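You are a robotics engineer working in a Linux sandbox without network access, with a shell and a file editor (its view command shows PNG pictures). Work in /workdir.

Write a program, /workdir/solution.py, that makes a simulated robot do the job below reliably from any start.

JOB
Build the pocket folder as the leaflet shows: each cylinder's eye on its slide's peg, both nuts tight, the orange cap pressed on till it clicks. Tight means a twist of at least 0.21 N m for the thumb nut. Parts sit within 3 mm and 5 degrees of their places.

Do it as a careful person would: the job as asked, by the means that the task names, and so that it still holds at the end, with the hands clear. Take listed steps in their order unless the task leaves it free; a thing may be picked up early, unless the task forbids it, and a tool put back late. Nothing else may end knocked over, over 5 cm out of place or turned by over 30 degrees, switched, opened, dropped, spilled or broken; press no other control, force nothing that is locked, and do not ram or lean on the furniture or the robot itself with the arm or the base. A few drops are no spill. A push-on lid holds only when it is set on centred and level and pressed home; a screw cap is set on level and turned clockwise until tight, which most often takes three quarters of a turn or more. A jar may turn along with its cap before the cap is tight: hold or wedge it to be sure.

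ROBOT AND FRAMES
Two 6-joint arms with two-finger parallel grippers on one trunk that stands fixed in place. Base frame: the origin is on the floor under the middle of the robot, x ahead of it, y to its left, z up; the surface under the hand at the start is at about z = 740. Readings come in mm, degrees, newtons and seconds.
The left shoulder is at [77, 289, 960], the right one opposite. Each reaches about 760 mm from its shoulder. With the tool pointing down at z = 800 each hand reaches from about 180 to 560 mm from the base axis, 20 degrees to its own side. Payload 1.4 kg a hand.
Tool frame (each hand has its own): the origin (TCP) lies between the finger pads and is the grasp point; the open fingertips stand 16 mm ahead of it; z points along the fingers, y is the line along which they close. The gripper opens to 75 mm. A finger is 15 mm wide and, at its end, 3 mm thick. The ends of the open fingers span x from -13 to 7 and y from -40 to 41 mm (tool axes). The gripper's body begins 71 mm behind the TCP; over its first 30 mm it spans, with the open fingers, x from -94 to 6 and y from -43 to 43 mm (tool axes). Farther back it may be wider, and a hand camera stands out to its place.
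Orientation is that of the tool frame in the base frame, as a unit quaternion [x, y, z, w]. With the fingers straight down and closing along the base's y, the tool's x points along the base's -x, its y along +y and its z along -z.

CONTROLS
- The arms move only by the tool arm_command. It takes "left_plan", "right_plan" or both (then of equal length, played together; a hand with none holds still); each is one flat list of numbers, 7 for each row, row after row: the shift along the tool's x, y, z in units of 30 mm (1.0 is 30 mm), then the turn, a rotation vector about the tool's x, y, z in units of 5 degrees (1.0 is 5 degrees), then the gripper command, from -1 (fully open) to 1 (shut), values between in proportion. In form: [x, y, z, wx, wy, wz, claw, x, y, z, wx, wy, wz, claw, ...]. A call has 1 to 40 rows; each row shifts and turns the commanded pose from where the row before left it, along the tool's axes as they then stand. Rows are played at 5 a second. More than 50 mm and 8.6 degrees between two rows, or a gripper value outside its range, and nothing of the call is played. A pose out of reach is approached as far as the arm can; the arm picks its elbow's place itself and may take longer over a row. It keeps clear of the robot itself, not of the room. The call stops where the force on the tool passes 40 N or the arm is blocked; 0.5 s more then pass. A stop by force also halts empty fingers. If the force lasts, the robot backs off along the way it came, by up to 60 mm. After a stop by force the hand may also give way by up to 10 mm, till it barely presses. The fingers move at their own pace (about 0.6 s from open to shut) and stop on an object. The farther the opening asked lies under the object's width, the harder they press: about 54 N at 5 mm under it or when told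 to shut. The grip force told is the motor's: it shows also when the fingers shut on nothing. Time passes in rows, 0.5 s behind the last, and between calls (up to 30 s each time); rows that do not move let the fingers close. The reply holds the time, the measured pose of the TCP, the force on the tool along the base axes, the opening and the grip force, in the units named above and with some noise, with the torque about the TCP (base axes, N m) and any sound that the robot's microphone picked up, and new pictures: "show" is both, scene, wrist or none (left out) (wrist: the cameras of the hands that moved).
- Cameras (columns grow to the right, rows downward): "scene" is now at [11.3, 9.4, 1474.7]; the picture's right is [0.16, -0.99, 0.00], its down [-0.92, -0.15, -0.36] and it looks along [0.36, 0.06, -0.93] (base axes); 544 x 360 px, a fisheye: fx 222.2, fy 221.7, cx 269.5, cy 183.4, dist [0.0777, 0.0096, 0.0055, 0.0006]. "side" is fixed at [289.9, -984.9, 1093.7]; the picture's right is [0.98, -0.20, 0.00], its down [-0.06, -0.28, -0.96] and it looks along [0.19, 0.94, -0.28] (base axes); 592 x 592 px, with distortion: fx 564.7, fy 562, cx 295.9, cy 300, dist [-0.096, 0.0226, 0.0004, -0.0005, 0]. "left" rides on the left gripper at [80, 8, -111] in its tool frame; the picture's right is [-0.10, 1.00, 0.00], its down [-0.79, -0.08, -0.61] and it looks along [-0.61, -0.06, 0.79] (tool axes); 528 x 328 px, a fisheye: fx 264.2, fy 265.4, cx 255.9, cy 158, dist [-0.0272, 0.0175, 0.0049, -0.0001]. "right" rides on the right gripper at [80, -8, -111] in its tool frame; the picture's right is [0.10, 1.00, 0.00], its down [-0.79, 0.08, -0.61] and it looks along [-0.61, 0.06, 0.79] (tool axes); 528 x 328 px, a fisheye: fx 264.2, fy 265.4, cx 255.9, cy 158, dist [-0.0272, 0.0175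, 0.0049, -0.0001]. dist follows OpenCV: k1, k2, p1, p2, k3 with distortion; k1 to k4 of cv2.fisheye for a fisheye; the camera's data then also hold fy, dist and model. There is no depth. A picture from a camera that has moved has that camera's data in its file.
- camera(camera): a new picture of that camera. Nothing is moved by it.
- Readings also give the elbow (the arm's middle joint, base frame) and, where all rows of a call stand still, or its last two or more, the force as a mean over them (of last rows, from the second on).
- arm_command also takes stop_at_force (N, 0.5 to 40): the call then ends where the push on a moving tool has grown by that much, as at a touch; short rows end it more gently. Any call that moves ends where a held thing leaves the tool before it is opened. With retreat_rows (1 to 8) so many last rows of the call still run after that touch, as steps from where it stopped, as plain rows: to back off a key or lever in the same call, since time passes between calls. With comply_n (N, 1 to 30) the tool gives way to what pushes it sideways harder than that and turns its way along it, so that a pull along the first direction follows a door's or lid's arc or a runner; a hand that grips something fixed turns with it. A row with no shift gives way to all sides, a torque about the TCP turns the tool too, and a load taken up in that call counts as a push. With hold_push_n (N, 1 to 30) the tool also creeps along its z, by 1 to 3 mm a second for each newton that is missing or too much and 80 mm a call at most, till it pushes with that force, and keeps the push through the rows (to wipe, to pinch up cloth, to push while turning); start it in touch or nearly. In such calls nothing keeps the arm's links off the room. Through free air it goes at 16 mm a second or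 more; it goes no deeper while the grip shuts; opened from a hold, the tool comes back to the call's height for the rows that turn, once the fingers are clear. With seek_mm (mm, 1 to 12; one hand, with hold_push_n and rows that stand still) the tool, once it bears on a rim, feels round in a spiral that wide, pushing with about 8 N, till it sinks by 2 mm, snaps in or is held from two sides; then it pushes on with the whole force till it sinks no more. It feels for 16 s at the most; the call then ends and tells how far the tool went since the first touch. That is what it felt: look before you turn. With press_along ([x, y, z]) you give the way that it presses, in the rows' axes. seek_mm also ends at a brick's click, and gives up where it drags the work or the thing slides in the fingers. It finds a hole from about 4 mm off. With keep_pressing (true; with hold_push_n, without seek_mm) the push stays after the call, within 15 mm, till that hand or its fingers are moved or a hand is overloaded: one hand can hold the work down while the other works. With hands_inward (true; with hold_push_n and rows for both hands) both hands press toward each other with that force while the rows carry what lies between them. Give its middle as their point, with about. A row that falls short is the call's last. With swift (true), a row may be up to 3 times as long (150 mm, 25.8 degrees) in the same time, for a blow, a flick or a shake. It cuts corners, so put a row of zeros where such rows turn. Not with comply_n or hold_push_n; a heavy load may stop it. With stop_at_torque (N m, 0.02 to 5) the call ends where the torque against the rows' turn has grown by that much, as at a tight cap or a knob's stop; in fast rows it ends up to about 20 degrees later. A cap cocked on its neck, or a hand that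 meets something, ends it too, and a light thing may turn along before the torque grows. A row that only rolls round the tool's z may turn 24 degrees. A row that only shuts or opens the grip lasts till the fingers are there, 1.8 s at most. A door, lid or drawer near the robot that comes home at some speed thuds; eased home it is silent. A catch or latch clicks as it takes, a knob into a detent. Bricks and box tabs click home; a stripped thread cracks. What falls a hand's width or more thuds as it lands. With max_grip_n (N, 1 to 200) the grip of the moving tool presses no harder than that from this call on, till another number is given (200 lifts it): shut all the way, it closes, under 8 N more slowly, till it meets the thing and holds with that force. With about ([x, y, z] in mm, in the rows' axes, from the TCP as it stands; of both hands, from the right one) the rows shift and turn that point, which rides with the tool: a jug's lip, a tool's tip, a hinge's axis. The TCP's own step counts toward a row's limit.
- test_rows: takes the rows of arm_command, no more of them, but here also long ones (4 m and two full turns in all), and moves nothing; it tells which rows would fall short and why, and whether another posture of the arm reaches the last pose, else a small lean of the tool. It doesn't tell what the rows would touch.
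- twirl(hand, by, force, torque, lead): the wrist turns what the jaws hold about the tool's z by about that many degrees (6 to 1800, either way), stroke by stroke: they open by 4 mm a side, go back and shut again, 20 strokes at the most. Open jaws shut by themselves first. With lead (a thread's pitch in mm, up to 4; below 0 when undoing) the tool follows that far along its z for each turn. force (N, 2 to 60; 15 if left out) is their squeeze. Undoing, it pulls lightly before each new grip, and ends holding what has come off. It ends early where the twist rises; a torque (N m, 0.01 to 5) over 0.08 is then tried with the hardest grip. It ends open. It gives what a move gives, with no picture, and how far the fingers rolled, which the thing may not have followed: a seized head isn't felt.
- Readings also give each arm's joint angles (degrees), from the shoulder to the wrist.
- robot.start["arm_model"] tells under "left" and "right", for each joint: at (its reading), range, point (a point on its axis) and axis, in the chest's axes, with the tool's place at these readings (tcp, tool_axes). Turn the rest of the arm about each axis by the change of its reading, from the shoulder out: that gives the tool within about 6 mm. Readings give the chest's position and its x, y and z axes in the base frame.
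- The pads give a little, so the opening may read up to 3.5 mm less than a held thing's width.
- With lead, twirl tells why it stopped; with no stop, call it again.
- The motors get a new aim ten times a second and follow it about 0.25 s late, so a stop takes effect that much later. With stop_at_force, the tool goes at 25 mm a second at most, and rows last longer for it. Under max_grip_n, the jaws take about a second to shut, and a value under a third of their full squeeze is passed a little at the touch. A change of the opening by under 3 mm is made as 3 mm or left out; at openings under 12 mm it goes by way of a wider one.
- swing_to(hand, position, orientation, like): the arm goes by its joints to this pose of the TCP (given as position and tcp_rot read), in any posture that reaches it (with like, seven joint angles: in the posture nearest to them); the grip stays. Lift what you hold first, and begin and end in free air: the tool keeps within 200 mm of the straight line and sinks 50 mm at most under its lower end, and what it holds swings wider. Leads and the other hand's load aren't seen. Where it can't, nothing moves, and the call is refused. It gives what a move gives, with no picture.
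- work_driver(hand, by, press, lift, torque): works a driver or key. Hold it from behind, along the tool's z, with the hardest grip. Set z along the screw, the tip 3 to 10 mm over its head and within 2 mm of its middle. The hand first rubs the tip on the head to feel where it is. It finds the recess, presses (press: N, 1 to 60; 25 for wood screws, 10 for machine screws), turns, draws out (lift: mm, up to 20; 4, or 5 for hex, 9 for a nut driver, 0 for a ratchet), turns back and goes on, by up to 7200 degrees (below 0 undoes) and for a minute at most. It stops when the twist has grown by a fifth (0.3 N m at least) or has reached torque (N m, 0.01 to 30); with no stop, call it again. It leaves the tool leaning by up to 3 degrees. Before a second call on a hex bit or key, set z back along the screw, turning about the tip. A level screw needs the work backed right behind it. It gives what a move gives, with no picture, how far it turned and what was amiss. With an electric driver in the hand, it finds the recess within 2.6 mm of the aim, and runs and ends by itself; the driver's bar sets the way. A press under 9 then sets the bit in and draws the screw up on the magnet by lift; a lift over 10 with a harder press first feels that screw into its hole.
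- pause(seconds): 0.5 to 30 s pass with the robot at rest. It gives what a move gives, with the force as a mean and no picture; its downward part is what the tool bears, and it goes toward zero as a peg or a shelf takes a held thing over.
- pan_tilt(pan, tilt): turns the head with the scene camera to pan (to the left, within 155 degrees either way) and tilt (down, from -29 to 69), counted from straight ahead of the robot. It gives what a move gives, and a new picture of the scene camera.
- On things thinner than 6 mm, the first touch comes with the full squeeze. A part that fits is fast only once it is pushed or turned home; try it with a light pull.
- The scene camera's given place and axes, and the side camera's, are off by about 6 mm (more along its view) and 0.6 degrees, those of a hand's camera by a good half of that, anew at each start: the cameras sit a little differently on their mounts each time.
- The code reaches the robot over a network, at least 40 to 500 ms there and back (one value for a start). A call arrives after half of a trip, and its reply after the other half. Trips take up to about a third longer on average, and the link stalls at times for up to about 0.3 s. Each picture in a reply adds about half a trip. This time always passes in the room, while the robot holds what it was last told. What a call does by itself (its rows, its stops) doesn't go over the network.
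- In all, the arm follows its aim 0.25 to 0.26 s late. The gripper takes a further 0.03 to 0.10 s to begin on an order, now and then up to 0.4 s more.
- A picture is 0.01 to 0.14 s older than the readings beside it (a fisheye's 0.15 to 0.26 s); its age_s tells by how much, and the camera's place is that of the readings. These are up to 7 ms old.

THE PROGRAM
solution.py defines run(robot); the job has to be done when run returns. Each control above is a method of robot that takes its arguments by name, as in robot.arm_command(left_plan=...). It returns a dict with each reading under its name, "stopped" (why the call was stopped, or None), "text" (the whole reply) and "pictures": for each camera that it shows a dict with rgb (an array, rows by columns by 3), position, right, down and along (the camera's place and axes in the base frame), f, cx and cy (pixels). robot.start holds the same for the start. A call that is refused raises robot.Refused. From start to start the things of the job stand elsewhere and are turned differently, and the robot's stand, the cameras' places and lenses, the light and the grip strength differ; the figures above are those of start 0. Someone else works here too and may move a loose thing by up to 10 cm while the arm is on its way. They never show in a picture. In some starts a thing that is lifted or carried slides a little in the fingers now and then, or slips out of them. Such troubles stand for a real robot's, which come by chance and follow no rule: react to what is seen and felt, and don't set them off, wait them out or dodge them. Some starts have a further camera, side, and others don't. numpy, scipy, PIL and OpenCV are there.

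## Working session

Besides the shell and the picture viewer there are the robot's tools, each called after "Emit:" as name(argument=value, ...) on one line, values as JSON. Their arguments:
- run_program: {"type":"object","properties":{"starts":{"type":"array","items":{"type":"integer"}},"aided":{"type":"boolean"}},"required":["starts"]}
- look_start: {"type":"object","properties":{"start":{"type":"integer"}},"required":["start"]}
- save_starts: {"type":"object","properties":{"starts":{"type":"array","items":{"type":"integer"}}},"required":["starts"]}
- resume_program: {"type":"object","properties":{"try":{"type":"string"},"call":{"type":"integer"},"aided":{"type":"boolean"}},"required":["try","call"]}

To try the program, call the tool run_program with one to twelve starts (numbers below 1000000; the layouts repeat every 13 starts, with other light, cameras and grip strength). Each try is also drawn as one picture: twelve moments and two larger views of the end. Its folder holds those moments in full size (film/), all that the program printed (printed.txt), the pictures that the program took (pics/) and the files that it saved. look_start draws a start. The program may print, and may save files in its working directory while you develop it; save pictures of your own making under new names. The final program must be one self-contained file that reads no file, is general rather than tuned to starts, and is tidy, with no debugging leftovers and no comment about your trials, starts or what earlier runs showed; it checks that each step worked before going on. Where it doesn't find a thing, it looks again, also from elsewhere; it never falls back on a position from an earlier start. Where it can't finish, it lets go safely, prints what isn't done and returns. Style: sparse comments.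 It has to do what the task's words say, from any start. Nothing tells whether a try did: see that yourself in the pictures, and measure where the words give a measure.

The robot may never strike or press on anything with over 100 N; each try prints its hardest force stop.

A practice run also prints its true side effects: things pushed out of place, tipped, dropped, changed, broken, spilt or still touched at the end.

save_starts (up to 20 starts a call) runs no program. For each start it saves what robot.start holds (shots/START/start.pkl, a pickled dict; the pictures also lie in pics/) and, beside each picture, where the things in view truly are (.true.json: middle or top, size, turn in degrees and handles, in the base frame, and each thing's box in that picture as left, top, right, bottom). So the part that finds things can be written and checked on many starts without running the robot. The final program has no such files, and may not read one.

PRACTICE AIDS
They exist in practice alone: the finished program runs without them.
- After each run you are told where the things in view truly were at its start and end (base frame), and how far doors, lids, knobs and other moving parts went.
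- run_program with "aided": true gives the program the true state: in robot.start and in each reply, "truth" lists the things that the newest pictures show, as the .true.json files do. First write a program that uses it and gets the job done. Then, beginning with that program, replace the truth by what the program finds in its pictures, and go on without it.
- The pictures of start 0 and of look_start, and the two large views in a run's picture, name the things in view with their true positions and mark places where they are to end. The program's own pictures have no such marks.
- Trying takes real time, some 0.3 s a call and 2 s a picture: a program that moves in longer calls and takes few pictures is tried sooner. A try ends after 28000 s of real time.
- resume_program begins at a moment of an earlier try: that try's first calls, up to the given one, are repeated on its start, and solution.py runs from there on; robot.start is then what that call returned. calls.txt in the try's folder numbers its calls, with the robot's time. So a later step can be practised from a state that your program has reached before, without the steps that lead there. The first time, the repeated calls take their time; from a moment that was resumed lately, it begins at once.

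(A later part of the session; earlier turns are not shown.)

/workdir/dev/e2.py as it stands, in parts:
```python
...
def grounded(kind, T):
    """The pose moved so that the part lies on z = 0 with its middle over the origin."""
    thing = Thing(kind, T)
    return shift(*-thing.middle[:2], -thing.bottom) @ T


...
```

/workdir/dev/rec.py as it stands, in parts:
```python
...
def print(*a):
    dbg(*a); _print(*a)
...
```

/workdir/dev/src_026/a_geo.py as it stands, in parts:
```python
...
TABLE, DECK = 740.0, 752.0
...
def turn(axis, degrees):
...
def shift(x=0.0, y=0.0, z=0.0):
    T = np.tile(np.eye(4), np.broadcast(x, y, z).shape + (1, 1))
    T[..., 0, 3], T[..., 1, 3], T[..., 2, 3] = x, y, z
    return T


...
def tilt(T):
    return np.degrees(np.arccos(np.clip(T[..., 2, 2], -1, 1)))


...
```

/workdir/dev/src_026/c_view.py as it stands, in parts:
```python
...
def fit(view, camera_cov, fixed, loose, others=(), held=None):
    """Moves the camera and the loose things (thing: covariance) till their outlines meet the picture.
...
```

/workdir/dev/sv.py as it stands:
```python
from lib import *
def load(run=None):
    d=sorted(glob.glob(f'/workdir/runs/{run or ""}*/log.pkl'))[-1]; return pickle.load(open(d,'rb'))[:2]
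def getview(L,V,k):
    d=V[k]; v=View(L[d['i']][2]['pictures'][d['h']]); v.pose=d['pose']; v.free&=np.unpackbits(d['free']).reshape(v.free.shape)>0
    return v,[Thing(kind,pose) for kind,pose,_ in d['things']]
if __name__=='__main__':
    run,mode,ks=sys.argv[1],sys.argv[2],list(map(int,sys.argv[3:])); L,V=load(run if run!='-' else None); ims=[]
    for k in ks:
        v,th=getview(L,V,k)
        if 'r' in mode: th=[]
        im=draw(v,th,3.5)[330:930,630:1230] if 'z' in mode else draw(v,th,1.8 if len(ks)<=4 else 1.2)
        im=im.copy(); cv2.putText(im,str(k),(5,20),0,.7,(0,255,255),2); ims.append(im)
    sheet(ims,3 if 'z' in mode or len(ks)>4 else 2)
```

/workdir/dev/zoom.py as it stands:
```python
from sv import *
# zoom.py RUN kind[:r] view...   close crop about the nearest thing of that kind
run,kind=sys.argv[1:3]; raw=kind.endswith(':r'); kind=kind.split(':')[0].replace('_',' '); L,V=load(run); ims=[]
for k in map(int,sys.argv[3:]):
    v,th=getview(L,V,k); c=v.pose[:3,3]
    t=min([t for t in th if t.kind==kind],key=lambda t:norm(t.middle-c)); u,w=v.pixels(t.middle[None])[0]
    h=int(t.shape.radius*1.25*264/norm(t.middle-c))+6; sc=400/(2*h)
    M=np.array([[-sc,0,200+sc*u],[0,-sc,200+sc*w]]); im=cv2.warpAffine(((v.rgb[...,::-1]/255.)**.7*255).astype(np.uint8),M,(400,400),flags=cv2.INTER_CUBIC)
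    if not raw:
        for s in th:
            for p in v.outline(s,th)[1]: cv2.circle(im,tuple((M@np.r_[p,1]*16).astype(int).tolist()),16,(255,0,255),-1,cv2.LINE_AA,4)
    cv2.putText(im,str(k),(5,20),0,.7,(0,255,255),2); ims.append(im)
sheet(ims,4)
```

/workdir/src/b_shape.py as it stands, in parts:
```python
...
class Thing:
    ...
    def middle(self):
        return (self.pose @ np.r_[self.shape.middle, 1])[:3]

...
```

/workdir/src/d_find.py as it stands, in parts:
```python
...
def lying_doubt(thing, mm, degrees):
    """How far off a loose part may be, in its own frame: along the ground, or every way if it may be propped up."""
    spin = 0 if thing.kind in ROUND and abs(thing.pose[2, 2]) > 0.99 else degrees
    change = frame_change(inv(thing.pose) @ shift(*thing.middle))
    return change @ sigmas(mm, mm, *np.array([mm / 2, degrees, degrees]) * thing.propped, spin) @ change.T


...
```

Emit:
run_program(starts=[9,1], aided=true)

```text
start 9: the program ran to its end; ended at 1452 s after 688 calls; force stops 0; side effects: none; picture: runs/027_start9/film.png
truly, at the start (base frame, mm): pocket template middle [370.0, 267.0, 750.0], turned 85.0 degrees; long folding slide middle [377.0, 393.0, 752.0], turned 100.0 degrees; air cylinder middle [254.0, 54.0, 757.0], turned 165.0 degrees; long folding slide middle [737.0, 272.0, 752.0], turned -86.0 degrees; air cylinder middle [421.0, -271.0, 757.0], turned -113.0 degrees; short folding slide middle [510.0, 403.0, 752.0], turned 160.0 degrees; air cylinder middle [300.0, -43.0, 757.0], turned 49.0 degrees; short folding slide middle [608.0, 270.0, 752.0], turned -109.0 degrees; air cylinder middle [628.0, -300.0, 757.0], turned -100.0 degrees; bridge bar middle [541.0, -514.0, 745.0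], turned 54.0 degrees; spacer sleeve middle [334.0, -428.0, 751.0], turned 149.0 degrees; spacer sleeve middle [282.0, -136.0, 751.0], turned 40.0 degrees; thumb nut middle [357.0, -373.0, 747.0], turned 130.0 degrees; thumb nut middle [678.0, -413.0, 747.0], turned -165.0 degrees; size coding cap middle [657.0, -55.0, 752.0], turned 48.0 degrees
truly, at the end (base frame, mm): 
Trying again: dropped on purpose.
Trying again: dropped on purpose.
Trying again: dropped on purpose.
Trying again: dropped on purpose.
Trying again: dropped on purpose.
Trying again: the nut is not home.
Trying again: dropped on purpose.

start 1: the program ran to its end; ended at 775 s after 383 calls; force stops 0; side effects: none; picture: runs/027_start1/film.png
truly, at the start (base frame, mm): pocket template middle [352.0, 427.0, 750.0], turned -14.0 degrees; long folding slide middle [241.0, 270.0, 752.0], turned -131.0 degrees; air cylinder middle [404.0, -146.0, 757.0], turned 167.0 degrees; long folding slide middle [675.0, 568.0, 752.0], turned 78.0 degrees; air cylinder middle [270.0, -22.0, 757.0], turned 65.0 degrees; short folding slide middle [539.0, 464.0, 752.0], turned 4.0 degrees; air cylinder middle [338.0, 91.0, 757.0], turned -153.0 degrees; short folding slide middle [551.0, 385.0, 752.0], turned -167.0 degrees; air cylinder middle [569.0, -233.0, 757.0], turned 134.0 degrees; bridge bar middle [410.0, -382.0, 745.0], turned -117.0 degrees; spacer sleeve middle [374.0, -87.0, 751.0], turned -25.0 degrees; spacer sleeve middle [418.0, -89.0, 751.0], turned -37.0 degrees; thumb nut middle [764.0, -292.0, 747.0], turned 18.0 degrees; thumb nut middle [712.0, -182.0, 747.0], turned -84.0 degrees; size coding cap middle [268.0, -116.0, 752.0], turned 81.0 degrees
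truly, at the end (base frame, mm): pocket template middle [456.0, 130.0, 762.0], turned -90.0 degrees; long folding slide middle [441.0, 220.0, 764.0], turned 90.0 degrees; air cylinder middle [442.0, -7.0, 769.0], turned -91.0 degrees; long folding slide middle [675.0, 568.0, 752.0], turned 78.0 degrees; air cylinder middle [442.0, 267.0, 769.0], turned 91.0 degrees; short folding slide middle [539.0, 464.0, 752.0], turned 4.0 degrees; air cylinder middle [336.0, 90.0, 757.0], turned -154.0 degrees; short folding slide middle [536.0, 173.0, 764.0], turned 26.0 degrees; air cylinder middle [569.0, -233.0, 757.0], turned 134.0 degrees; bridge bar middle [410.0, -382.0, 745.0], turned -117.0 degrees; spacer sleeve middle [495.0, 228.0, 763.0], turned 35.0 degrees; spacer sleeve middle [495.0, 31.0, 763.0], turned 131.0 degrees; thumb nut middle [495.0, 228.0, 797.0], turned 6.0 degrees; thumb nut middle [495.0, 32.0, 797.0], turned -74.0 degrees; size coding cap middle [393.0, -5.0, 764.0], turned -49.0 degrees; leaflet middle [796.0, 88.0, 873.0], turned -90.0 degrees
Trying again: dropped on purpose.
```

```bash
cd /workdir; for s in 9 1; do echo == $s; grep -E "PLAN|PICK|DROP|SEATED|Trying|touch| new .*True|gone|GAVE" runs/027_start$s/dbg.txt | sed 's/np.float64//g' | cut -c1-170; done
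```

```text
== 9
PLAN template [365.59 271.09 750.  ] 7.9 left False 0.0 15.0 [  6.  37. 110.  33.  90.   2.] [ 14.  29. 125.  26.  90. -96.]
 PICK truth []
 PICKED True 0 [(371, 267, 781, 85, 0)]
PLAN template [374.59 280.79 750.  ] 1.3 left True 15.0 15.0 [  5.  28. 124.  24. 105.  75.] [40. 59. 61. 47. 99. 39.]
 PICK truth [(379, 277, 750, -20, 0)]
 PICKED True 0 [(378, 276, 783, -20, 0)]
 touch 0j [-0.36  0.23  0.62  0.06 -0.08  0.13] [-0.2, 0.5, 3.6]
SEATED template True True [-0.38  0.51  0.31  0.   -0.05  0.2 ] [(456, -20, 762, -90, 0)]
PLAN long slide [372.88 396.5  752.1 ] 1.1 left True 0.0 42.3 [-16.  39. 106.  35.  91.  -6.] [28. 58. 65. 56. 90. 29.]
 PICK truth []
 PICKED True 0 [(379, 394, 784, 100, 0)]
 touch -0j [-0.51 -0.35 -0.54 -0.3  -0.16  0.06] [-5.4, 3.0, 6.5]
SEATED long slide True True [-1.09  0.32  0.32  0.89  2.19 -0.28] [(441, 70, 764, 90, 0)]
PLAN short slide [505.4 407.5 752.1] 2.6 left True 30.0 42.3 [ -8.  45.  95.  25. 116.  59.] [ 27.  58.  67.  30.  72. -33.]
 PICK truth []
 PICKED True 0 [(510, 403, 779, 160, 0)]
 touch (-0+0j) [-1.69  0.49  3.82 -0.26  0.74  0.44] [-3.8, 2.1, 5.7]
 touch (-0+0j) [ 0.35  0.35  0.62 -0.34  0.75  0.45] [0.2, -0.7, 4.5]
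SEATED short slide True True [ 0.28  0.5   0.55 -0.33  0.1   0.05] [(536, 24, 764, 25, 0)]
PLAN cylinder [296.02 -38.54 756.85] 1.1 left True 0.0 29.6 [ 59.  47.  90.  43.  89. -72.] [ 29.  47.  86.  46.  90. -60.]
 PICK truth []
 PICKED True 0 [(297, -39, 788, 50, 1)]
 touch -0j [-0.13 -0.79 -0.   -0.27 -0.23  0.22] [-1.8, 2.0, 6.1]
SEATED cylinder True True [ 0.08 -0.51  0.19 -0.39 -0.15  0.08] [(441, 117, 769, 90, 0)]
PLAN cylinder [ 417.75 -267.72  756.85] 1.4 right True 0.0 29.6 [  9.  38. 107.  34.  91. -61.] [ 25.  44.  92.  43.  91. -67.]
 PICK truth []
 PICKED True 0 [(422, -270, 791, -114, 1)]
DROP cylinder [ 293.88 -299.63  775.45] 45 [(340, -306, 757, 139, 0)]
Trying again: dropped on purpose.
 gone cylinder [ 304.56 -299.94  789.4 ]
PLAN cylinder [ 336.35 -302.48  756.85] 1.1 right True 0.0 29.6 [ -4.  26. 128.  25.  91.  33.] [ 25.  44.  92.  43.  91. -67.]
 PICK truth []
 PICKED True 0 [(341, -306, 790, 139, 0)]
 touch 0j [-0.44 -0.65  0.52 -0.32 -0.    0.01] [-2.8, -2.3, 6.5]
SEATED cylinder True True [-0.1  -0.55  0.87  0.23 -0.35  0.05] [(441, -157, 769, -91, 0)]
PLAN sleeve [ 330.9  -424.91  750.78] 1.1 right True 0.0 18.0 [-34.  24. 131.  23.  91.  93.] [ 29.  55.  70.  53.  91. -85.]
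 PICK truth []
 PICKED True 0 [(332, -426, 783, 152, 0)]
DROP sleeve [ 287.86 -300.71  783.71] 44 [(352, -306, 751, -104, 180), (282, -136, 751, 40, 0)]
Trying again: dropped on purpose.
 gone sleeve [ 294.25 -300.96  792.48]
PLAN sleeve [ 278.69 -131.99  750.77] 1.1 right True 0.0 18.0 [ 46.  26. 128.  25.  90. -57.] [ 29.  56.  70.  53.  91. -84.]
 PICK truth []
 PICKED True 0 [(283, -134, 783, 40, 1)]
 touch (-0+0j) [-0.14  0.24 -0.4  -0.41  0.36  0.11] [-7.3, -3.1, 7.9]
SEATED sleeve True True [-0.19 -0.06  0.8   0.21 -0.02  0.  ] [(495, -118, 763, 50, 0)]
PLAN sleeve [ 348.8  -303.12  750.77] 4.2 right True 25.0 18.0 [  6.  24. 130.  27. 116.  93.] [42. 66. 50. 37. 91. -2.]
 PICK truth [(495, -118, 763, 50, 0)]
 PICKED True 0 [(352, -306, 786, -104, 180)]
DROP sleeve [441.98 -50.84 762.16] 5 [(444, -56, 766, 20, 180), (495, -118, 763, 50, 0)]
Trying again: dropped on purpose.
 gone sleeve [443.66 -50.06 772.98]
 new sleeve [384.34 -99.28 764.26] 0.69 0 True []
PLAN sleeve [384.34 -99.28 764.26] 8.2 right False 0.0 18.0 [ 38.  40.  96.  41.  91. -56.] [ 40.  36. 108.  34.  91.  17.]
 PICK truth []
 PICKED True 1 [(386, -104, 818, 24, 180)]
 gone sleeve [304.11 -80.93 750.93]
PLAN sleeve [304.05 -81.81 750.77] 1.5 left True 5.0 18.0 [50. 53. 78. 48. 84. 90.] [ 34.  57.  68.  53.  95. -95.]
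 PICK truth []
 PICKED True 0 [(305, -83, 779, -46, 179)]
 touch -0j [ 0.26  0.94 -0.92 -0.4  -0.45 -0.09] [-6.2, 4.7, 8.1]
SEATED sleeve True True [-0.22  0.29  1.68 -0.07 -0.11 -0.  ] []
PLAN nut [ 353.57 -368.41  747.43] 1.1 right True 0.0 27.2 [ -9.  33. 117.  29.  91. -32.] [18. 51. 71. 56. 91. 84.]
 PICK truth []
 PICKED True 0 []
DROP nut [ 286.05 -297.74  787.09] 44 []
Trying again: dropped on purpose.
 gone nut [ 290.81 -297.13  792.97]
PLAN nut [ 673.88 -407.09  747.43] 8.8 right False 40.0 27.2 [-10.  65.  61.  12.  91.  -3.] [-18.  46.  97.   6.  62. -44.]
 PICK truth []
 gone sleeve [ 921.68 -252.92  750.77]
 PICKED True 0 []
PLAN nut [ 550.51 -399.4   747.42] 0.8 right True 0.0 27.2 [-17.  62.  61.  55.  91.  90.] [ 29.  53.  68.  58.  91. -84.]
 PICK truth []
 PICKED True 0 []
 touch (-0+0j) [ 0.43  0.06  6.17  0.1  -0.55  0.11] [-7.4, -4.7, 5.5]
SEATED nut True True [ 0.06 -0.17  0.16 -0.08  0.07  0.  ] []
PLAN nut [ 221.44 -297.44  747.43] 23.5 right False 150.0 27.2 [  0.  41. 122.  46.  91.  -3.] [ 13.  29. 137.  16. 146.  91.]
 PICK truth []
 PICKED True 180 []
DROP nut [ 297.34 -298.52  800.83] 166 []
Trying again: dropped on purpose.
 gone nut [ 294.93 -298.46  794.36]
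PLAN nut [ 285.46 -298.22  747.42] 4.5 right True 25.0 27.2 [  9.  16. 145.  23. 115.  97.] [42. 64. 47. 42. 91. -2.]
 PICK truth []
 PICKED True 0 []
 touch 0j [-0.32  1.43  2.69 -0.2   0.12 -0.21] [-8.2, -7.8, 3.8]
SEATED nut True True [-0.05  0.15 -4.4  -0.16 -0.04  0.  ] []
Trying again: the nut is not home.
PLAN nut [490.9   81.9  793.02] 8.1 left False 5.0 27.2 [ 34.  54.  66.  58.  95. -95.] [ 17.  49.  88.  43.  95. -83.]
 PICK truth []
 PICKED False 16 []
PLAN nut [491.56  82.76 796.73] 8.5 left False 20.0 27.2 [22. 53. 67. 46. 81. 16.] [ 11.  48.  88.  45. 110.  92.]
 PICK truth []
 PICKED False 1 []
PLAN nut [491.2   81.96 792.77] 8.1 left False 0.0 27.2 [22. 56. 63. 61. 89. 92.] [ 3. 52. 81. 46. 90. 64.]
 PICK truth []
 PICKED True 0 []
 gone nut [480.32 240.12 744.25]
PLAN nut [479.23 240.49 747.42] 23.0 left False 130.0 27.2 [ -6.  45. 105.  19.  41. -75.] [-20.  55.  87.  44.  61.  79.]
 PICK truth []
 PICKED True 180 []
 gone nut [482.57 320.51 755.14]
PLAN nut [471.82 322.48 753.65] 10.0 left False 60.0 27.2 [ 14.  60.  76.  56. 118. -64.] [-18.  43. 111.   8.  37. -69.]
 PICK truth []
 PICKED True 90 []
PLAN nut [478.15 318.78 748.14] 0.8 left True 0.0 27.2 [-8. 49. 86. 44. 90. 73.] [22. 57. 61. 62. 90. 92.]
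 PICK truth []
 PICKED True 0 []
 touch 0j [-0.81 -0.31  4.54 -0.28  0.39 -0.08] [-3.4, 1.3, 6.3]
SEATED nut True True [-0.85 -0.42 -1.43  0.28 -0.01  0.  ] []
PLAN cap [652.33 -50.42 752.02] 9.9 right False 45.0 19.6 [22. 67. 59.  7. 85. -9.] [ 11.  41. 114. -19. 105.  12.]
 PICK truth []
 PICKED True 0 []
DROP cap [ 274.49 -297.48  791.89] 91 []
Trying again: dropped on purpose.
 gone cap [ 286.43 -297.37  791.71]
PLAN cap [ 311.3  -299.15  752.03] 23.0 right False 140.0 19.6 [-22.  52. 103.  57.  67.  28.] [ 16.  27. 133.  24. 135.  96.]
 PICK truth []
 PICKED True 180 []
 gone cap [ 338.59 -320.35  751.15]
PLAN cap [ 339.65 -318.37  749.93] 10.4 right False 60.0 19.6 [-26.  44. 112.  41.  67.  47.] [-26.  30. 135.   9.  36. -87.]
 PICK truth []
 PICKED True 90 []
PLAN cap [ 373.53 -318.43  752.89] 1.1 right True 0.0 19.6 [  1.  34. 113.  31.  91. -33.] [ 28.  40.  99.  39.  91. -35.]
 PICK truth []
 PICKED True 0 []
 touch 0j [ 0.18 -0.44  0.95  0.18 -0.16  0.02] [-0.1, -1.5, 5.6]
SEATED cap True True [-0.21 -0.06  0.87 -0.05  0.04 -0.  ] []
== 1
PLAN template [355.64 430.82 750.  ] 1.3 left True 0.0 15.0 [-29.  34. 114.  33.  90.  48.] [21. 56. 70. 55. 90. 22.]
 PICK truth []
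 PICKED True 0 [(353, 427, 781, -14, 0)]
 touch 0j [-0.51  0.74  0.74  0.1   0.28  0.09] [-2.2, 1.4, 2.0]
SEATED template True True [-0.24  0.51  0.38 -0.12 -0.08  0.15] [(456, 130, 762, -90, 0)]
PLAN long slide [242.4  274.77 752.1 ] 3.1 left True 10.0 21.5 [ -7.  22. 140.  27.  83.  42.] [ 23.  46.  91.  48.  99. -66.]
 PICK truth []
 PICKED False 0 [(241, 270, 752, -131, 0)]
PLAN long slide [242.74 275.49 752.1 ] 3.1 left True 10.0 21.5 [ -7.  22. 140.  27.  84.  42.] [ 23.  46.  91.  48.  99. -66.]
 PICK truth [(241, 270, 752, -131, 0)]
 PICKED True 0 [(245, 272, 786, -131, 1)]
 touch (-0+0j) [-0.25 -0.71  0.22  0.15 -0.48 -0.23] [-1.2, -0.5, 6.1]
SEATED long slide True True [-0.15 -0.75  0.38 -0.07 -1.23 -0.29] [(441, 220, 764, 90, 0)]
PLAN short slide [555.47 386.86 752.1 ] 1.7 left True 10.0 42.3 [-12.  64.  57.  61. 100.  92.] [ 16.  63.  56.  56.  83. -47.]
 PICK truth []
 PICKED True 0 [(539, 464, 752, 4, 0), (551, 385, 779, -167, 1)]
 touch (-0+0j) [-2.1  -0.05  3.32 -0.08  0.16  0.12] [0.0, -0.5, 5.4]
 touch (-0+0j) [-0.04 -0.85  0.19 -0.27  0.16 -0.02] [1.6, -0.3, 5.3]
SEATED short slide True True [ 0.14 -0.39  0.61 -0.52 -0.71 -0.04] [(536, 173, 764, 26, 0)]
PLAN cylinder [269.68 -17.42 756.85] 1.1 left True 0.0 29.6 [ 60.  42.  97.  40.  89. -54.] [  9.  39. 101.  40.  90. -79.]
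 PICK truth []
 PICKED True 0 [(270, -23, 789, 65, 0)]
 touch 0j [-0.15 -1.08  0.27 -0.38 -0.07  0.01] [-1.4, -0.3, 5.9]
SEATED cylinder True True [-0.17 -0.93  0.21 -0.21 -0.01 -0.01] [(442, 267, 769, 91, 0)]
PLAN cylinder [ 402.74 -143.02  756.85] 1.4 right True 5.0 29.6 [ 22.  40. 102.  35.  92.  36.] [ 38.  60.  61.  57.  85. -49.]
 PICK truth []
 PICKED True 0 [(405, -147, 789, 167, 0)]
 touch 0j [-0.21  0.91  0.81  0.23  0.07  0.03] [-4.8, -3.7, 5.8]
SEATED cylinder True True [ 0.51  0.33  0.86 -0.07 -0.15  0.38] [(442, -7, 769, -91, 0)]
PLAN sleeve [373.01 -83.42 750.78] 1.5 left True 5.0 18.0 [ 58.  62.  60.  58.  94. -91.] [ 17.  53.  76.  53.  95. -72.]
 PICK truth []
 PICKED True 0 [(372, -84, 781, -24, 1), (418, -89, 751, -37, 0)]
 touch -0j [-1.    0.28 31.31  1.09  0.32 -0.03] [1.5, 0.2, 2.4]
 touch -0j [ 0.49  0.19  0.51 -0.1   0.76  0.16] [-2.5, 1.0, 7.5]
SEATED sleeve True True [ 0.06 -0.31  0.67  0.02  0.1  -0.  ] [(495, 228, 763, 35, 0)]
PLAN sleeve [417.15 -86.2  750.78] 1.7 left True 20.0 18.0 [ 47.  61.  62.  38.  85. -11.] [32. 56. 70. 36. 94. 12.]
 PICK truth [(495, 228, 763, 35, 0)]
 PICKED True 0 [(417, -87, 778, -37, 1)]
DROP sleeve [449.22  97.78 755.95] 0 [(495, 228, 763, 35, 0), (448, 95, 766, -3, 0)]
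Trying again: dropped on purpose.
 gone sleeve [449.44  97.96 766.66]
 new sleeve [384.17 123.03 765.08] 0.61 101 True []
PLAN sleeve [384.17 123.03 765.08] 15.2 right False 50.0 18.0 [ 63.  69.  50.  57. 139.  84.] [ 33.  40. 119.  20.  59.  94.]
 PICK truth []
 PICKED True 102 [(382, 115, 811, 118, 101)]
 gone sleeve [269.24   0.4  755.71]
PLAN sleeve [275.89  -8.7  750.77] 1.9 left True 10.0 18.0 [44. 44. 98. 41. 79. 75.] [  40.   61.   61.   56.   99. -100.]
 PICK truth []
 PICKED True 0 [(277, -15, 783, -59, 0)]
 touch -0j [-0.35  0.32  0.85  0.03 -0.41  0.08] [0.0, -0.5, 8.0]
SEATED sleeve True True [-0.3   0.13  1.19  0.16 -0.3  -0.  ] [(495, 31, 763, 131, 0)]
PLAN nut [ 710.33 -181.78  747.42] 10.2 right False 55.0 27.2 [ 14.  72.  58.  -1. 109.  15.] [ 25.  55.  91.  -4. 131.  40.]
 PICK truth []
 gone long slide [ 944.31 -378.5   752.1 ]
 PICKED True 0 [(710, -183, 773, -84, 0)]
PLAN nut [ 588.32 -159.71  747.42] 1.8 right True 25.0 27.2 [15. 62. 63. 32. 91.  5.] [37. 57. 61. 38. 88. -2.]
 PICK truth [(589, -162, 747, -104, 0)]
 PICKED True 0 [(587, -162, 773, -104, 1)]
 touch 0j [-0.68 -0.57  5.37 -0.47  0.18 -0.17] [-1.0, -0.6, 6.4]
SEATED nut True True [-0.15  0.1  -0.52  0.04 -0.29  0.  ] [(495, 32, 797, -74, 0)]
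PLAN nut [ 761.4  -292.49  747.42] 17.0 right False 55.0 27.2 [ 0. 85. 31. 11. 89.  1.] [ 18.  35. 126.   9.  35. -76.]
 PICK truth [(495, 32, 797, -74, 0)]
 PICKED True 0 [(764, -291, 771, 17, 0)]
PLAN nut [341.11 -78.41 747.42] 1.1 left True 0.0 27.2 [48. 58. 68. 54. 89. 89.] [ 14.  52.  70.  59.  90. -55.]
 PICK truth []
 PICKED True 0 [(342, -84, 778, 117, 0)]
 touch 0j [-0.05  0.25  5.66  0.01 -0.04  0.04] [1.8, -0.4, 7.4]
SEATED nut True True [ 0.01 -0.03 -0.65 -0.21 -0.17  0.  ] [(495, 228, 797, 6, 0)]
PLAN cap [ 266.26 -111.66  752.03] 1.2 left True 5.0 19.6 [56. 59. 67. 56. 84. 77.] [ 49.  59.  65.  60.  94. -60.]
 PICK truth []
 PICKED True 0 [(267, -116, 782, 81, 0)]
 touch -0j [-0.58 -0.17  2.06 -0.17 -0.05 -0.03] [-3.0, 4.1, 6.7]
SEATED cap True True [-0.41 -0.15  1.84 -0.17 -0.23  0.  ] [(393, -5, 764, -49, 0)]
```

```bash
cd /workdir; grep -v poise runs/027_start9/dbg.txt | sed 's/np.float64//g; s/np.//g' | awk '/DROP sleeve \[441/{f=1} f' | cut -c1-220 | head -24; echo; grep -v poise runs/027_start9/dbg.txt | sed 's/np.float64//g; s/np.//g' | awk '/DROP nut \[297/{f=1} f' | cut -c1-220 | head -24; echo;  grep -v poise runs/027_start1/dbg.txt | sed 's/np.float64//g; s/np.//g' | awk '/DROP sleeve/{f=1} f' | cut -c1-220 | head -14
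```

```text
DROP sleeve [441.98 -50.84 762.16] 5 [(444, -56, 766, 20, 180), (495, -118, 763, 50, 0)]
Trying again: dropped on purpose.
 gone sleeve [443.66 -50.06 772.98]
   look 74 #304 588s r [-0.8  0.3  0.6 -0.1  0.2 -0.1] pla:0.80/317 cyl:0.93/131 cyl:0.73/69
  explain [('sle', (0.69), 0, True_), ('sle', (0.2), 115, True_), ('sle', (0.24), 92, True_)]
  explain [('sle', (0.04), 90, False), ('sle', (0.06), 89, False), ('sle', (0.04), 90, False), ('sle', (0.08), 0, False), ('sle', (0.04), 90, False)]
  explain [('sle', (0.0), 90, False), ('sle', (0.0), 90, False), ('sle', (0.0), 90, False), ('sle', (0.0), 0, False)]
 new sleeve [384.34 -99.28 764.26] 0.69 0 True []
PLAN sleeve [384.34 -99.28 764.26] 8.2 right False 0.0 18.0 [ 38.  40.  96.  41.  91. -56.] [ 40.  36. 108.  34.  91.  17.]
 PICK truth []
   look 75 #306 602s r [ 0.3 -0.4 -0.3 -0.1  0.1  0. ] pla:0.81/366 cap:0.82/83 cyl:0.79/13 sle:0.97/100
   look 76 #309 607s r [-0.8 -0.6 -0.9  0.1  0.1  0. ] pla:0.79/340 sle:0.98/113
 down [-0.88 -1.08 -1.92 -0.22  0.13  0.09] 1.9279015064165606
   look 77 #312 610s r [-0.4  0.3  0.3 -0.2 -0.  -0. ] pla:0.84/299 sle:0.97/68
 shut 16.5 [ 0.83 -0.07  0.9  -0.35  0.09  0.02]
 PICKED True 1 [(386, -104, 818, 24, 180)]
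   look 78 #315 618s r [-0.1 -0.  -0.5  0.  -0.1 -0. ] pla:0.91/212 sle:0.90/68 [-0.  -0.  -0.  -0.1 -0.1  0. ]
 gone sleeve [304.11 -80.93 750.93]
   look 79 #325 634s r [-0.1  0.2 -0.1 -0.  -0.1 -0. ] pla:0.93/169 cyl:0.91/71 cyl:0.84/42
  explain [('sle', (0.63), 0, False_), ('sle', (0.32), 89, False_)]
 new sleeve [304.05 -81.81 750.77] 0.63 0 False []
PLAN sleeve [304.05 -81.81 750.77] 1.5 left True 5.0 18.0 [50. 53. 78. 48. 84. 90.] [ 34.  57.  68.  53.  95. -95.]
 PICK truth []
   look 80 #328 651s l [ 0.7 -0.9 -0.1 -0.2 -0.1  0.2] pla:0.88/204 cyl:0.87/150 cyl:0.82/67 sle:0.92/100


DROP sleeve [449.22  97.78 755.95] 0 [(495, 228, 763, 35, 0), (448, 95, 766, -3, 0)]
Trying again: dropped on purpose.
 gone sleeve [449.44  97.96 766.66]
   look 62 #208 390s l [ 1.3  0.4  0.3 -0.1  0.2 -0.1] pla:0.88/426 cyl:0.89/141 cap:0.85/87
  explain []
  explain [('sle', (0.23), 5, True_), ('sle', (0.61), 100, True_), ('sle', (0.38), 94, True_), ('sle', (0.27), 95, True_)]
  explain []
  explain [('sle', (0.1), 90, False), ('sle', (0.07), 89, False), ('sle', (0.1), 89, False), ('sle', (0.04), 0, False)]
  explain []
  explain [('sle', (0.1), 89, False), ('sle', (0.12), 89, False), ('sle', (0.13), 90, False)]
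 new sleeve [384.17 123.03 765.08] 0.61 101 True []
PLAN sleeve [384.17 123.03 765.08] 15.2 right False 50.0 18.0 [ 63.  69.  50.  57. 139.  84.] [ 33.  40. 119.  20.  59.  94.]
 PICK truth []
   look 63 #211 408s r [-0.6 -1.2 -2.   0.1  0.2 -0.2] pla:0.77/473 cyl:0.86/147 sle:0.92/115
```

```bash
cd /workdir; grep -v poise runs/027_start9/dbg.txt | sed 's/np.float64//g; s/np.//g' | awk '/DROP nut \[ 297|DROP nut \[297/{f=1} /DROP nut/{n++} n>=2' | cut -c1-220 | head -24; cd dev; python3 sv.py 027_start9 r 74 75; cp ../v/a.png ../v/b.png; python3 sv.py 027_start1 r 62 63; python3 -c "
import cv2,numpy as np; a=cv2.imread('/workdir/v/a.png'); b=cv2.imread('/workdir/v/b.png'); cv2.imwrite('/workdir/v/a.png',cv2.resize(np.vstack([b,a]),None,fx=.75,fy=.75,interpolation=cv2.INTER_AREA))"
```

```text
DROP nut [ 297.34 -298.52  800.83] 166 []
Trying again: dropped on purpose.
 gone nut [ 294.93 -298.46  794.36]
   look 107 #453 923s r [-0.2 -0.1 -0.2  0.  -0.1  0. ] pla:0.89/131 bar:0.92/24 cyl:0.88/46
  explain [('nut', (0.63), 0, False), ('nut', (0.36), 90, False), ('nut', (0.62), 180, False), ('nut', (0.46), 89, False)]
  explain []
 new nut [ 285.46 -298.22  747.42] 0.63 0 False []
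PLAN nut [ 285.46 -298.22  747.42] 4.5 right True 25.0 27.2 [  9.  16. 145.  23. 115.  97.] [42. 64. 47. 42. 91. -2.]
 PICK truth []
   look 108 #455 932s r [-0.4  2.3 -1.   0.1 -0.1 -0.1] pla:0.37/1 bar:0.95/44 nut:0.86/127
  explain [('cyl', (0.13), 0, False), ('cyl', (0.1), 90, False), ('cyl', (0.12), 0, False), ('cyl', (0.2), 90, False), ('cyl', (0.17), 0, False), ('cyl', (0.18), 162, False), ('cyl', (0.11), 161, False), ('cyl', (0.12), 
  explain [('nut', (0.01), 92, True_), ('nut', (0.0), 41, True_), ('nut', (0.0), 41, True_), ('nut', (0.0), 94, True_), ('nut', (0.0), 179, True_), ('nut', (0.0), 0, True_), ('nut', (0.0), 90, True_), ('nut', (0.0), 90, 
   look 109 #458 937s r [-2.2  0.4 -0.  -0.1  0.  -0.3] pla:0.82/9 nut:0.79/133
 down [-2.   -0.83 -2.03  0.1  -0.25 -0.25] 2.6869644490043356
   look 110 #461 941s r [-0.1  0.  -0.3  0.1  0.  -0. ] pla:0.82/9 nut:0.82/95
 shut 26.1 [-1.27  0.3  -1.16  0.99 -0.27 -0.65]
 PICKED True 0 []
   look 111 #465 952s r [-0.8 -0.5  0.1  0.  -0.   0.1] pla:0.81/276 nut:0.81/94 [-0.  -0.1  0.1 -0.3  0.   0. ]
   look 112 #473 970s r [-0.1 -0.3 -0.  -0.  -0.   0.1] pla:0.82/291 nut:0.82/93 [-0.  -0.1  0.  -0.2  0.1  0. ]
 lined 0.75 [-0.33 -3.33 10.12 -1.43 -0.13 -0.06]
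   look 113 #481 987s r [-0.1  0.  -0.1 -0.1 -0.   0. ] pla:0.80/301 nut:0.84/93 [-0.  -0.  -0.  -0.1  0.1  0. ]
 lined 0.28 [ 0.36 -2.08  8.1  -0.8   0.07 -0.16]
   look 114 #484 991s r [-0.3  0.6 -0.2 -0.2 -0.1 -0.1] pla:0.80/298 nut:0.82/90 [-0.  -0.2 -0.1 -0.9  0.   0. ]
 touch 0j [-0.32  1.43  2.69 -0.2   0.12 -0.21] [-8.2, -7.8, 3.8]
```

View /workdir/v/a.png

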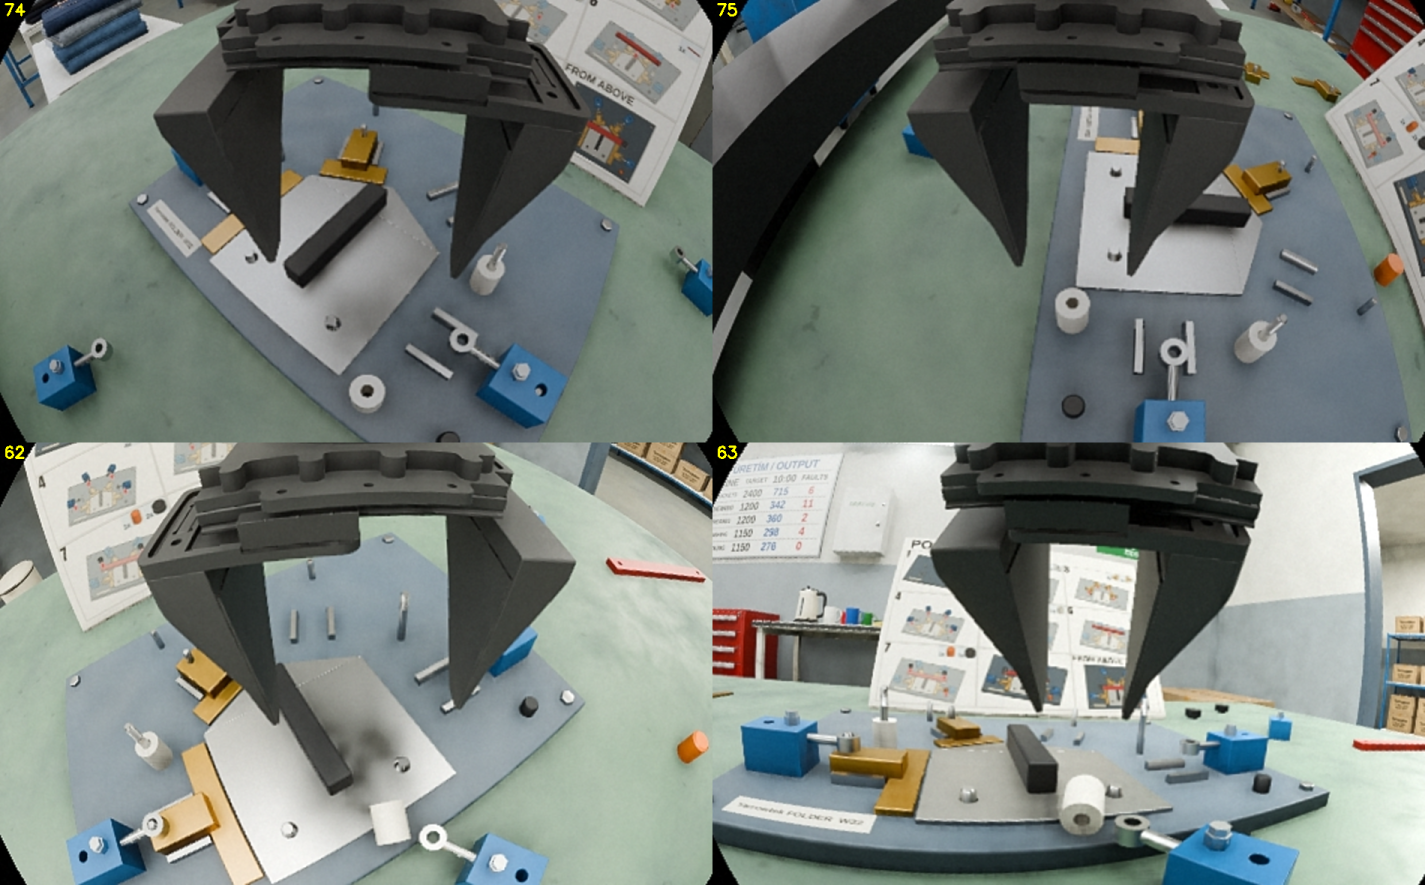

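```bash
cd /workdir; grep -v poise runs/027_start9/dbg.txt | sed 's/np.float64//g; s/np.//g' | awk '/DROP cap/{f=1} f' | cut -c1-160 | grep -v "cyl'\|nut'\|sle'" | head -12; cd dev; n=$(awk '/DROP cap/{f=1} f&&/look/{print $2}' ../runs/027_start9/dbg.txt | head -3 | tr '\n' ' '); python3 zoom.py 027_start9 cap:r $n 3; cp ../v/a.png ../v/b.png;  python3 zoom.py 027_start9 nut:r 107 108 109 111; python3 -c "
import cv2,numpy as np; a=cv2.imread('/workdir/v/a.png'); b=cv2.imread('/workdir/v/b.png'); cv2.imwrite('/workdir/v/a.png',cv2.resize(np.vstack([b,a]),None,fx=.7,fy=.7,interpolation=cv2.INTER_AREA))"
```

```text
DROP cap [ 274.49 -297.48  791.89] 91 []
Trying again: dropped on purpose.
 gone cap [ 286.43 -297.37  791.71]
   look 145 #620 1312s r [ 0.1 -0.  -0.1  0.1  0.1 -0.1] pla:0.88/69 cyl:0.89/77
  explain [('cap', (0.71), 180, False), ('cap', (0.51), 0, False), ('cap', (0.4), 89, False), ('cap', (0.41), 90, False), ('cap', (0.31), 90, False), ('cap', (0
  explain []
  explain []
 new cap [ 311.3  -299.15  752.03] 0.71 180 False []
 new sleeve [ 924.84 -251.16  749.05] 0.33 90 False []
PLAN cap [ 311.3  -299.15  752.03] 23.0 right False 140.0 19.6 [-22.  52. 103.  57.  67.  28.] [ 16.  27. 133.  24. 135.  96.]
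 PICK truth []
   look 146 #622 1330s r [ 0.7  0.6 -0.  -0.2  0.1 -0. ] pla:0.91/206 cyl:0.92/92 cap:0.97/70Traceback (most recent call last):
  File "/workdir/dev/zoom.py", line 6, in <module>
    t=min([t for t in th if t.kind==kind],key=lambda t:norm(t.middle-c)); u,w=v.pixels(t.middle[None])[0]
ValueError: min() iterable argument is empty
Traceback (most recent call last):
  File "<string>", line 2, in <module>
    import cv2,numpy as np; a=cv2.imread('/workdir/v/a.png'); b=cv2.imread('/workdir/v/b.png'); cv2.imwrite('/workdir/v/a.png',cv2.resize(np.vstack([b,a]),None,fx=.7,fy=.7,interpolation=cv2.INTER_AREA))
                                                                                                                                          ~~~~~~~~~^^^^^^^
ValueError: all the input array dimensions except for the concatenation axis must match exactly, but along dimension 1, the array at index 0 has size 1425 and the array at index 1 has size 1600
```

View /workdir/v/a.png

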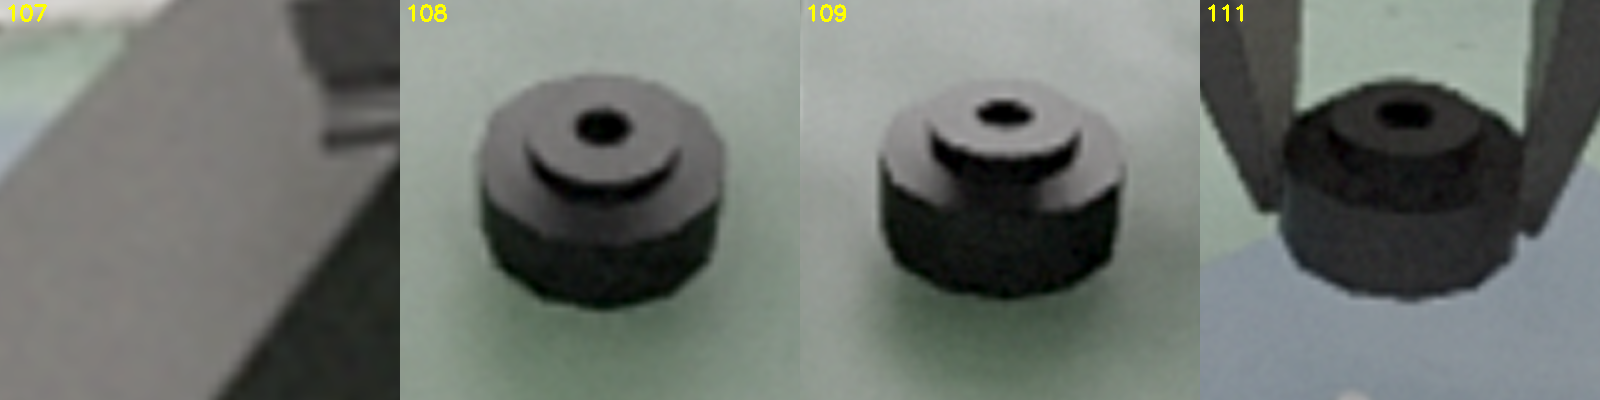

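```bash
cd /workdir/dev; cat > t3.py <<'E'
from sv import *
for run in sys.argv[1:]:
  L,V=load(run)
  for k in range(len(V)):
    for j,(kind,pose,sup) in enumerate(V[k]['things']):
        if kind in('nut','cap') and sup and sup[1]>55 and sup[0]>.6 and abs(pose[2,2])>.999 and abs(Thing(kind,pose).bottom-740)<.3:
            v,th=getview(L,V,k); t=th[j]; oth=[o for o in th if o is not t]
            up=Thing(kind,shift(*t.middle[:2],TABLE)); dn=Thing(kind,shift(*t.middle[:2],TABLE)@grounded(kind,turn(1,180)))
            r=[fit(v,np.zeros((6,6)),[],{x:lying_doubt(x,3,0)},oth)[1][x] for x in (up,dn)]
            print(run[-1],k,kind,round(tilt(pose)),f'up {r[0][0]:.2f}/{r[0][1]:.0f} dn {r[1][0]:.2f}/{r[1][1]:.0f} diff {r[0][0]-r[1][0]:.2f}')
E
python3 t3.py 027_start9 027_start1 | awk '{print $1,$2,$3,$4,$6,$8,$10}' | column -c 200
```

```text
bash: column: command not found
```

```bash
cd /workdir/dev; python3 t3.py 027_start9 027_start1 | awk '{print $1,$2,$3,$4,$6,$8,$10}' | paste - - - 
```

```text
9 1 cap 0 0.82/56 0.95/46 -0.14	9 2 cap 0 0.87/58 0.96/47 -0.09	9 9 cap 0 0.82/71 0.97/56 -0.15
9 9 nut 0 0.95/70 0.70/103 0.25	9 11 nut 0 0.94/70 0.62/104 0.33	9 12 cap 0 0.86/63 0.96/51 -0.10
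9 13 nut 0 0.94/58 0.73/82 0.20	9 40 nut 0 0.85/59 0.70/70 0.14	9 60 nut 0 0.91/98 0.49/157 0.42
9 71 nut 0 0.82/58 0.66/67 0.15	9 71 nut 0 0.98/107 0.69/136 0.28	9 75 cap 0 0.82/83 0.97/66 -0.15
9 87 nut 0 0.94/126 0.55/189 0.40	9 88 nut 0 0.92/131 0.42/196 0.50	9 89 nut 0 0.90/84 0.32/151 0.58
9 91 nut 0 0.96/128 0.64/173 0.32	9 92 nut 0 0.94/135 0.39/159 0.55	9 93 nut 0 0.91/135 0.42/160 0.49
9 94 nut 0 0.92/136 0.40/159 0.51	9 95 nut 0 0.93/99 0.44/128 0.50	9 97 nut 0 0.94/125 0.55/188 0.39
9 98 nut 0 0.97/131 0.44/195 0.52	9 99 nut 0 0.98/84 0.36/151 0.61	9 104 nut 180 0.97/86 0.85/137 0.12
9 105 nut 180 0.71/86 0.83/140 -0.12	9 106 nut 180 0.74/61 0.85/116 -0.11	9 108 nut 0 0.86/127 0.85/188 0.01
9 109 nut 0 0.81/133 0.65/181 0.16	9 110 nut 0 0.82/95 0.73/145 0.10	9 116 cap 0 0.78/105 0.97/72 -0.19
9 118 cap 0 0.74/112 0.97/77 -0.23	9 123 nut 180 0.52/136 0.92/160 -0.40	9 124 nut 180 0.36/129 0.84/146 -0.48
9 125 nut 180 0.38/97 0.76/125 -0.39	9 141 cap 0 0.77/148 0.93/121 -0.16	9 142 cap 0 0.87/92 0.78/79 0.09
9 143 cap 0 0.86/114 0.74/86 0.12	9 144 cap 0 0.83/72 0.72/42 0.11	9 146 cap 180 0.46/128 0.97/70 -0.51
9 147 cap 180 0.40/134 0.91/74 -0.50	1 9 nut 0 0.95/62 0.74/84 0.21	1 11 cap 0 0.92/80 0.94/55 -0.01
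1 12 nut 0 0.95/56 0.75/75 0.20	1 37 cap 0 0.86/64 0.94/48 -0.08	1 51 cap 0 0.80/74 0.96/54 -0.16
1 59 cap 0 0.83/143 0.98/109 -0.16	1 59 nut 0 0.88/57 0.81/65 0.07	1 62 cap 0 0.87/87 0.97/66 -0.10
1 67 cap 0 0.81/65 0.91/36 -0.11	1 68 cap 0 0.90/154 0.96/91 -0.06	1 75 nut 0 0.94/134 0.43/156 0.50
1 75 nut 0 0.90/97 0.66/106 0.25	1 76 nut 0 0.98/130 0.50/146 0.48	1 77 nut 0 0.96/130 0.49/146 0.46
1 78 nut 0 0.97/62 0.38/92 0.59	1 80 nut 0 0.95/129 0.55/189 0.39	1 80 nut 0 0.90/73 0.71/85 0.18
1 81 nut 0 0.96/134 0.47/180 0.49	1 82 nut 0 0.95/95 0.49/145 0.46	1 87 nut 0 0.91/136 0.38/162 0.52
1 88 nut 0 0.85/127 0.45/145 0.41	1 89 nut 0 0.95/106 0.48/123 0.46	1 91 nut 0 0.95/127 0.54/189 0.42
1 92 nut 0 0.96/130 0.38/195 0.58	1 93 nut 0 0.96/84 0.36/152 0.60	1 98 cap 0 0.77/150 0.98/89 -0.21
1 99 cap 0 0.80/163 0.86/100 -0.06	1 100 cap 0 0.84/160 0.90/99 -0.06	1 101 cap 0 0.82/102 0.96/48 -0.14
```

```bash
cd /workdir/dev; python3 zoom.py 027_start9 cap:r 141 146 147 151;  cp ../v/a.png ../v/b.png; python3 zoom.py 027_start9 cap 141 146 147 151; python3 -c "
import cv2,numpy as np; a=cv2.imread('/workdir/v/a.png'); b=cv2.imread('/workdir/v/b.png'); cv2.imwrite('/workdir/v/a.png',cv2.resize(np.vstack([b,a]),None,fx=.7,fy=.7,interpolation=cv2.INTER_AREA))"
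```

```text
(no output)
```

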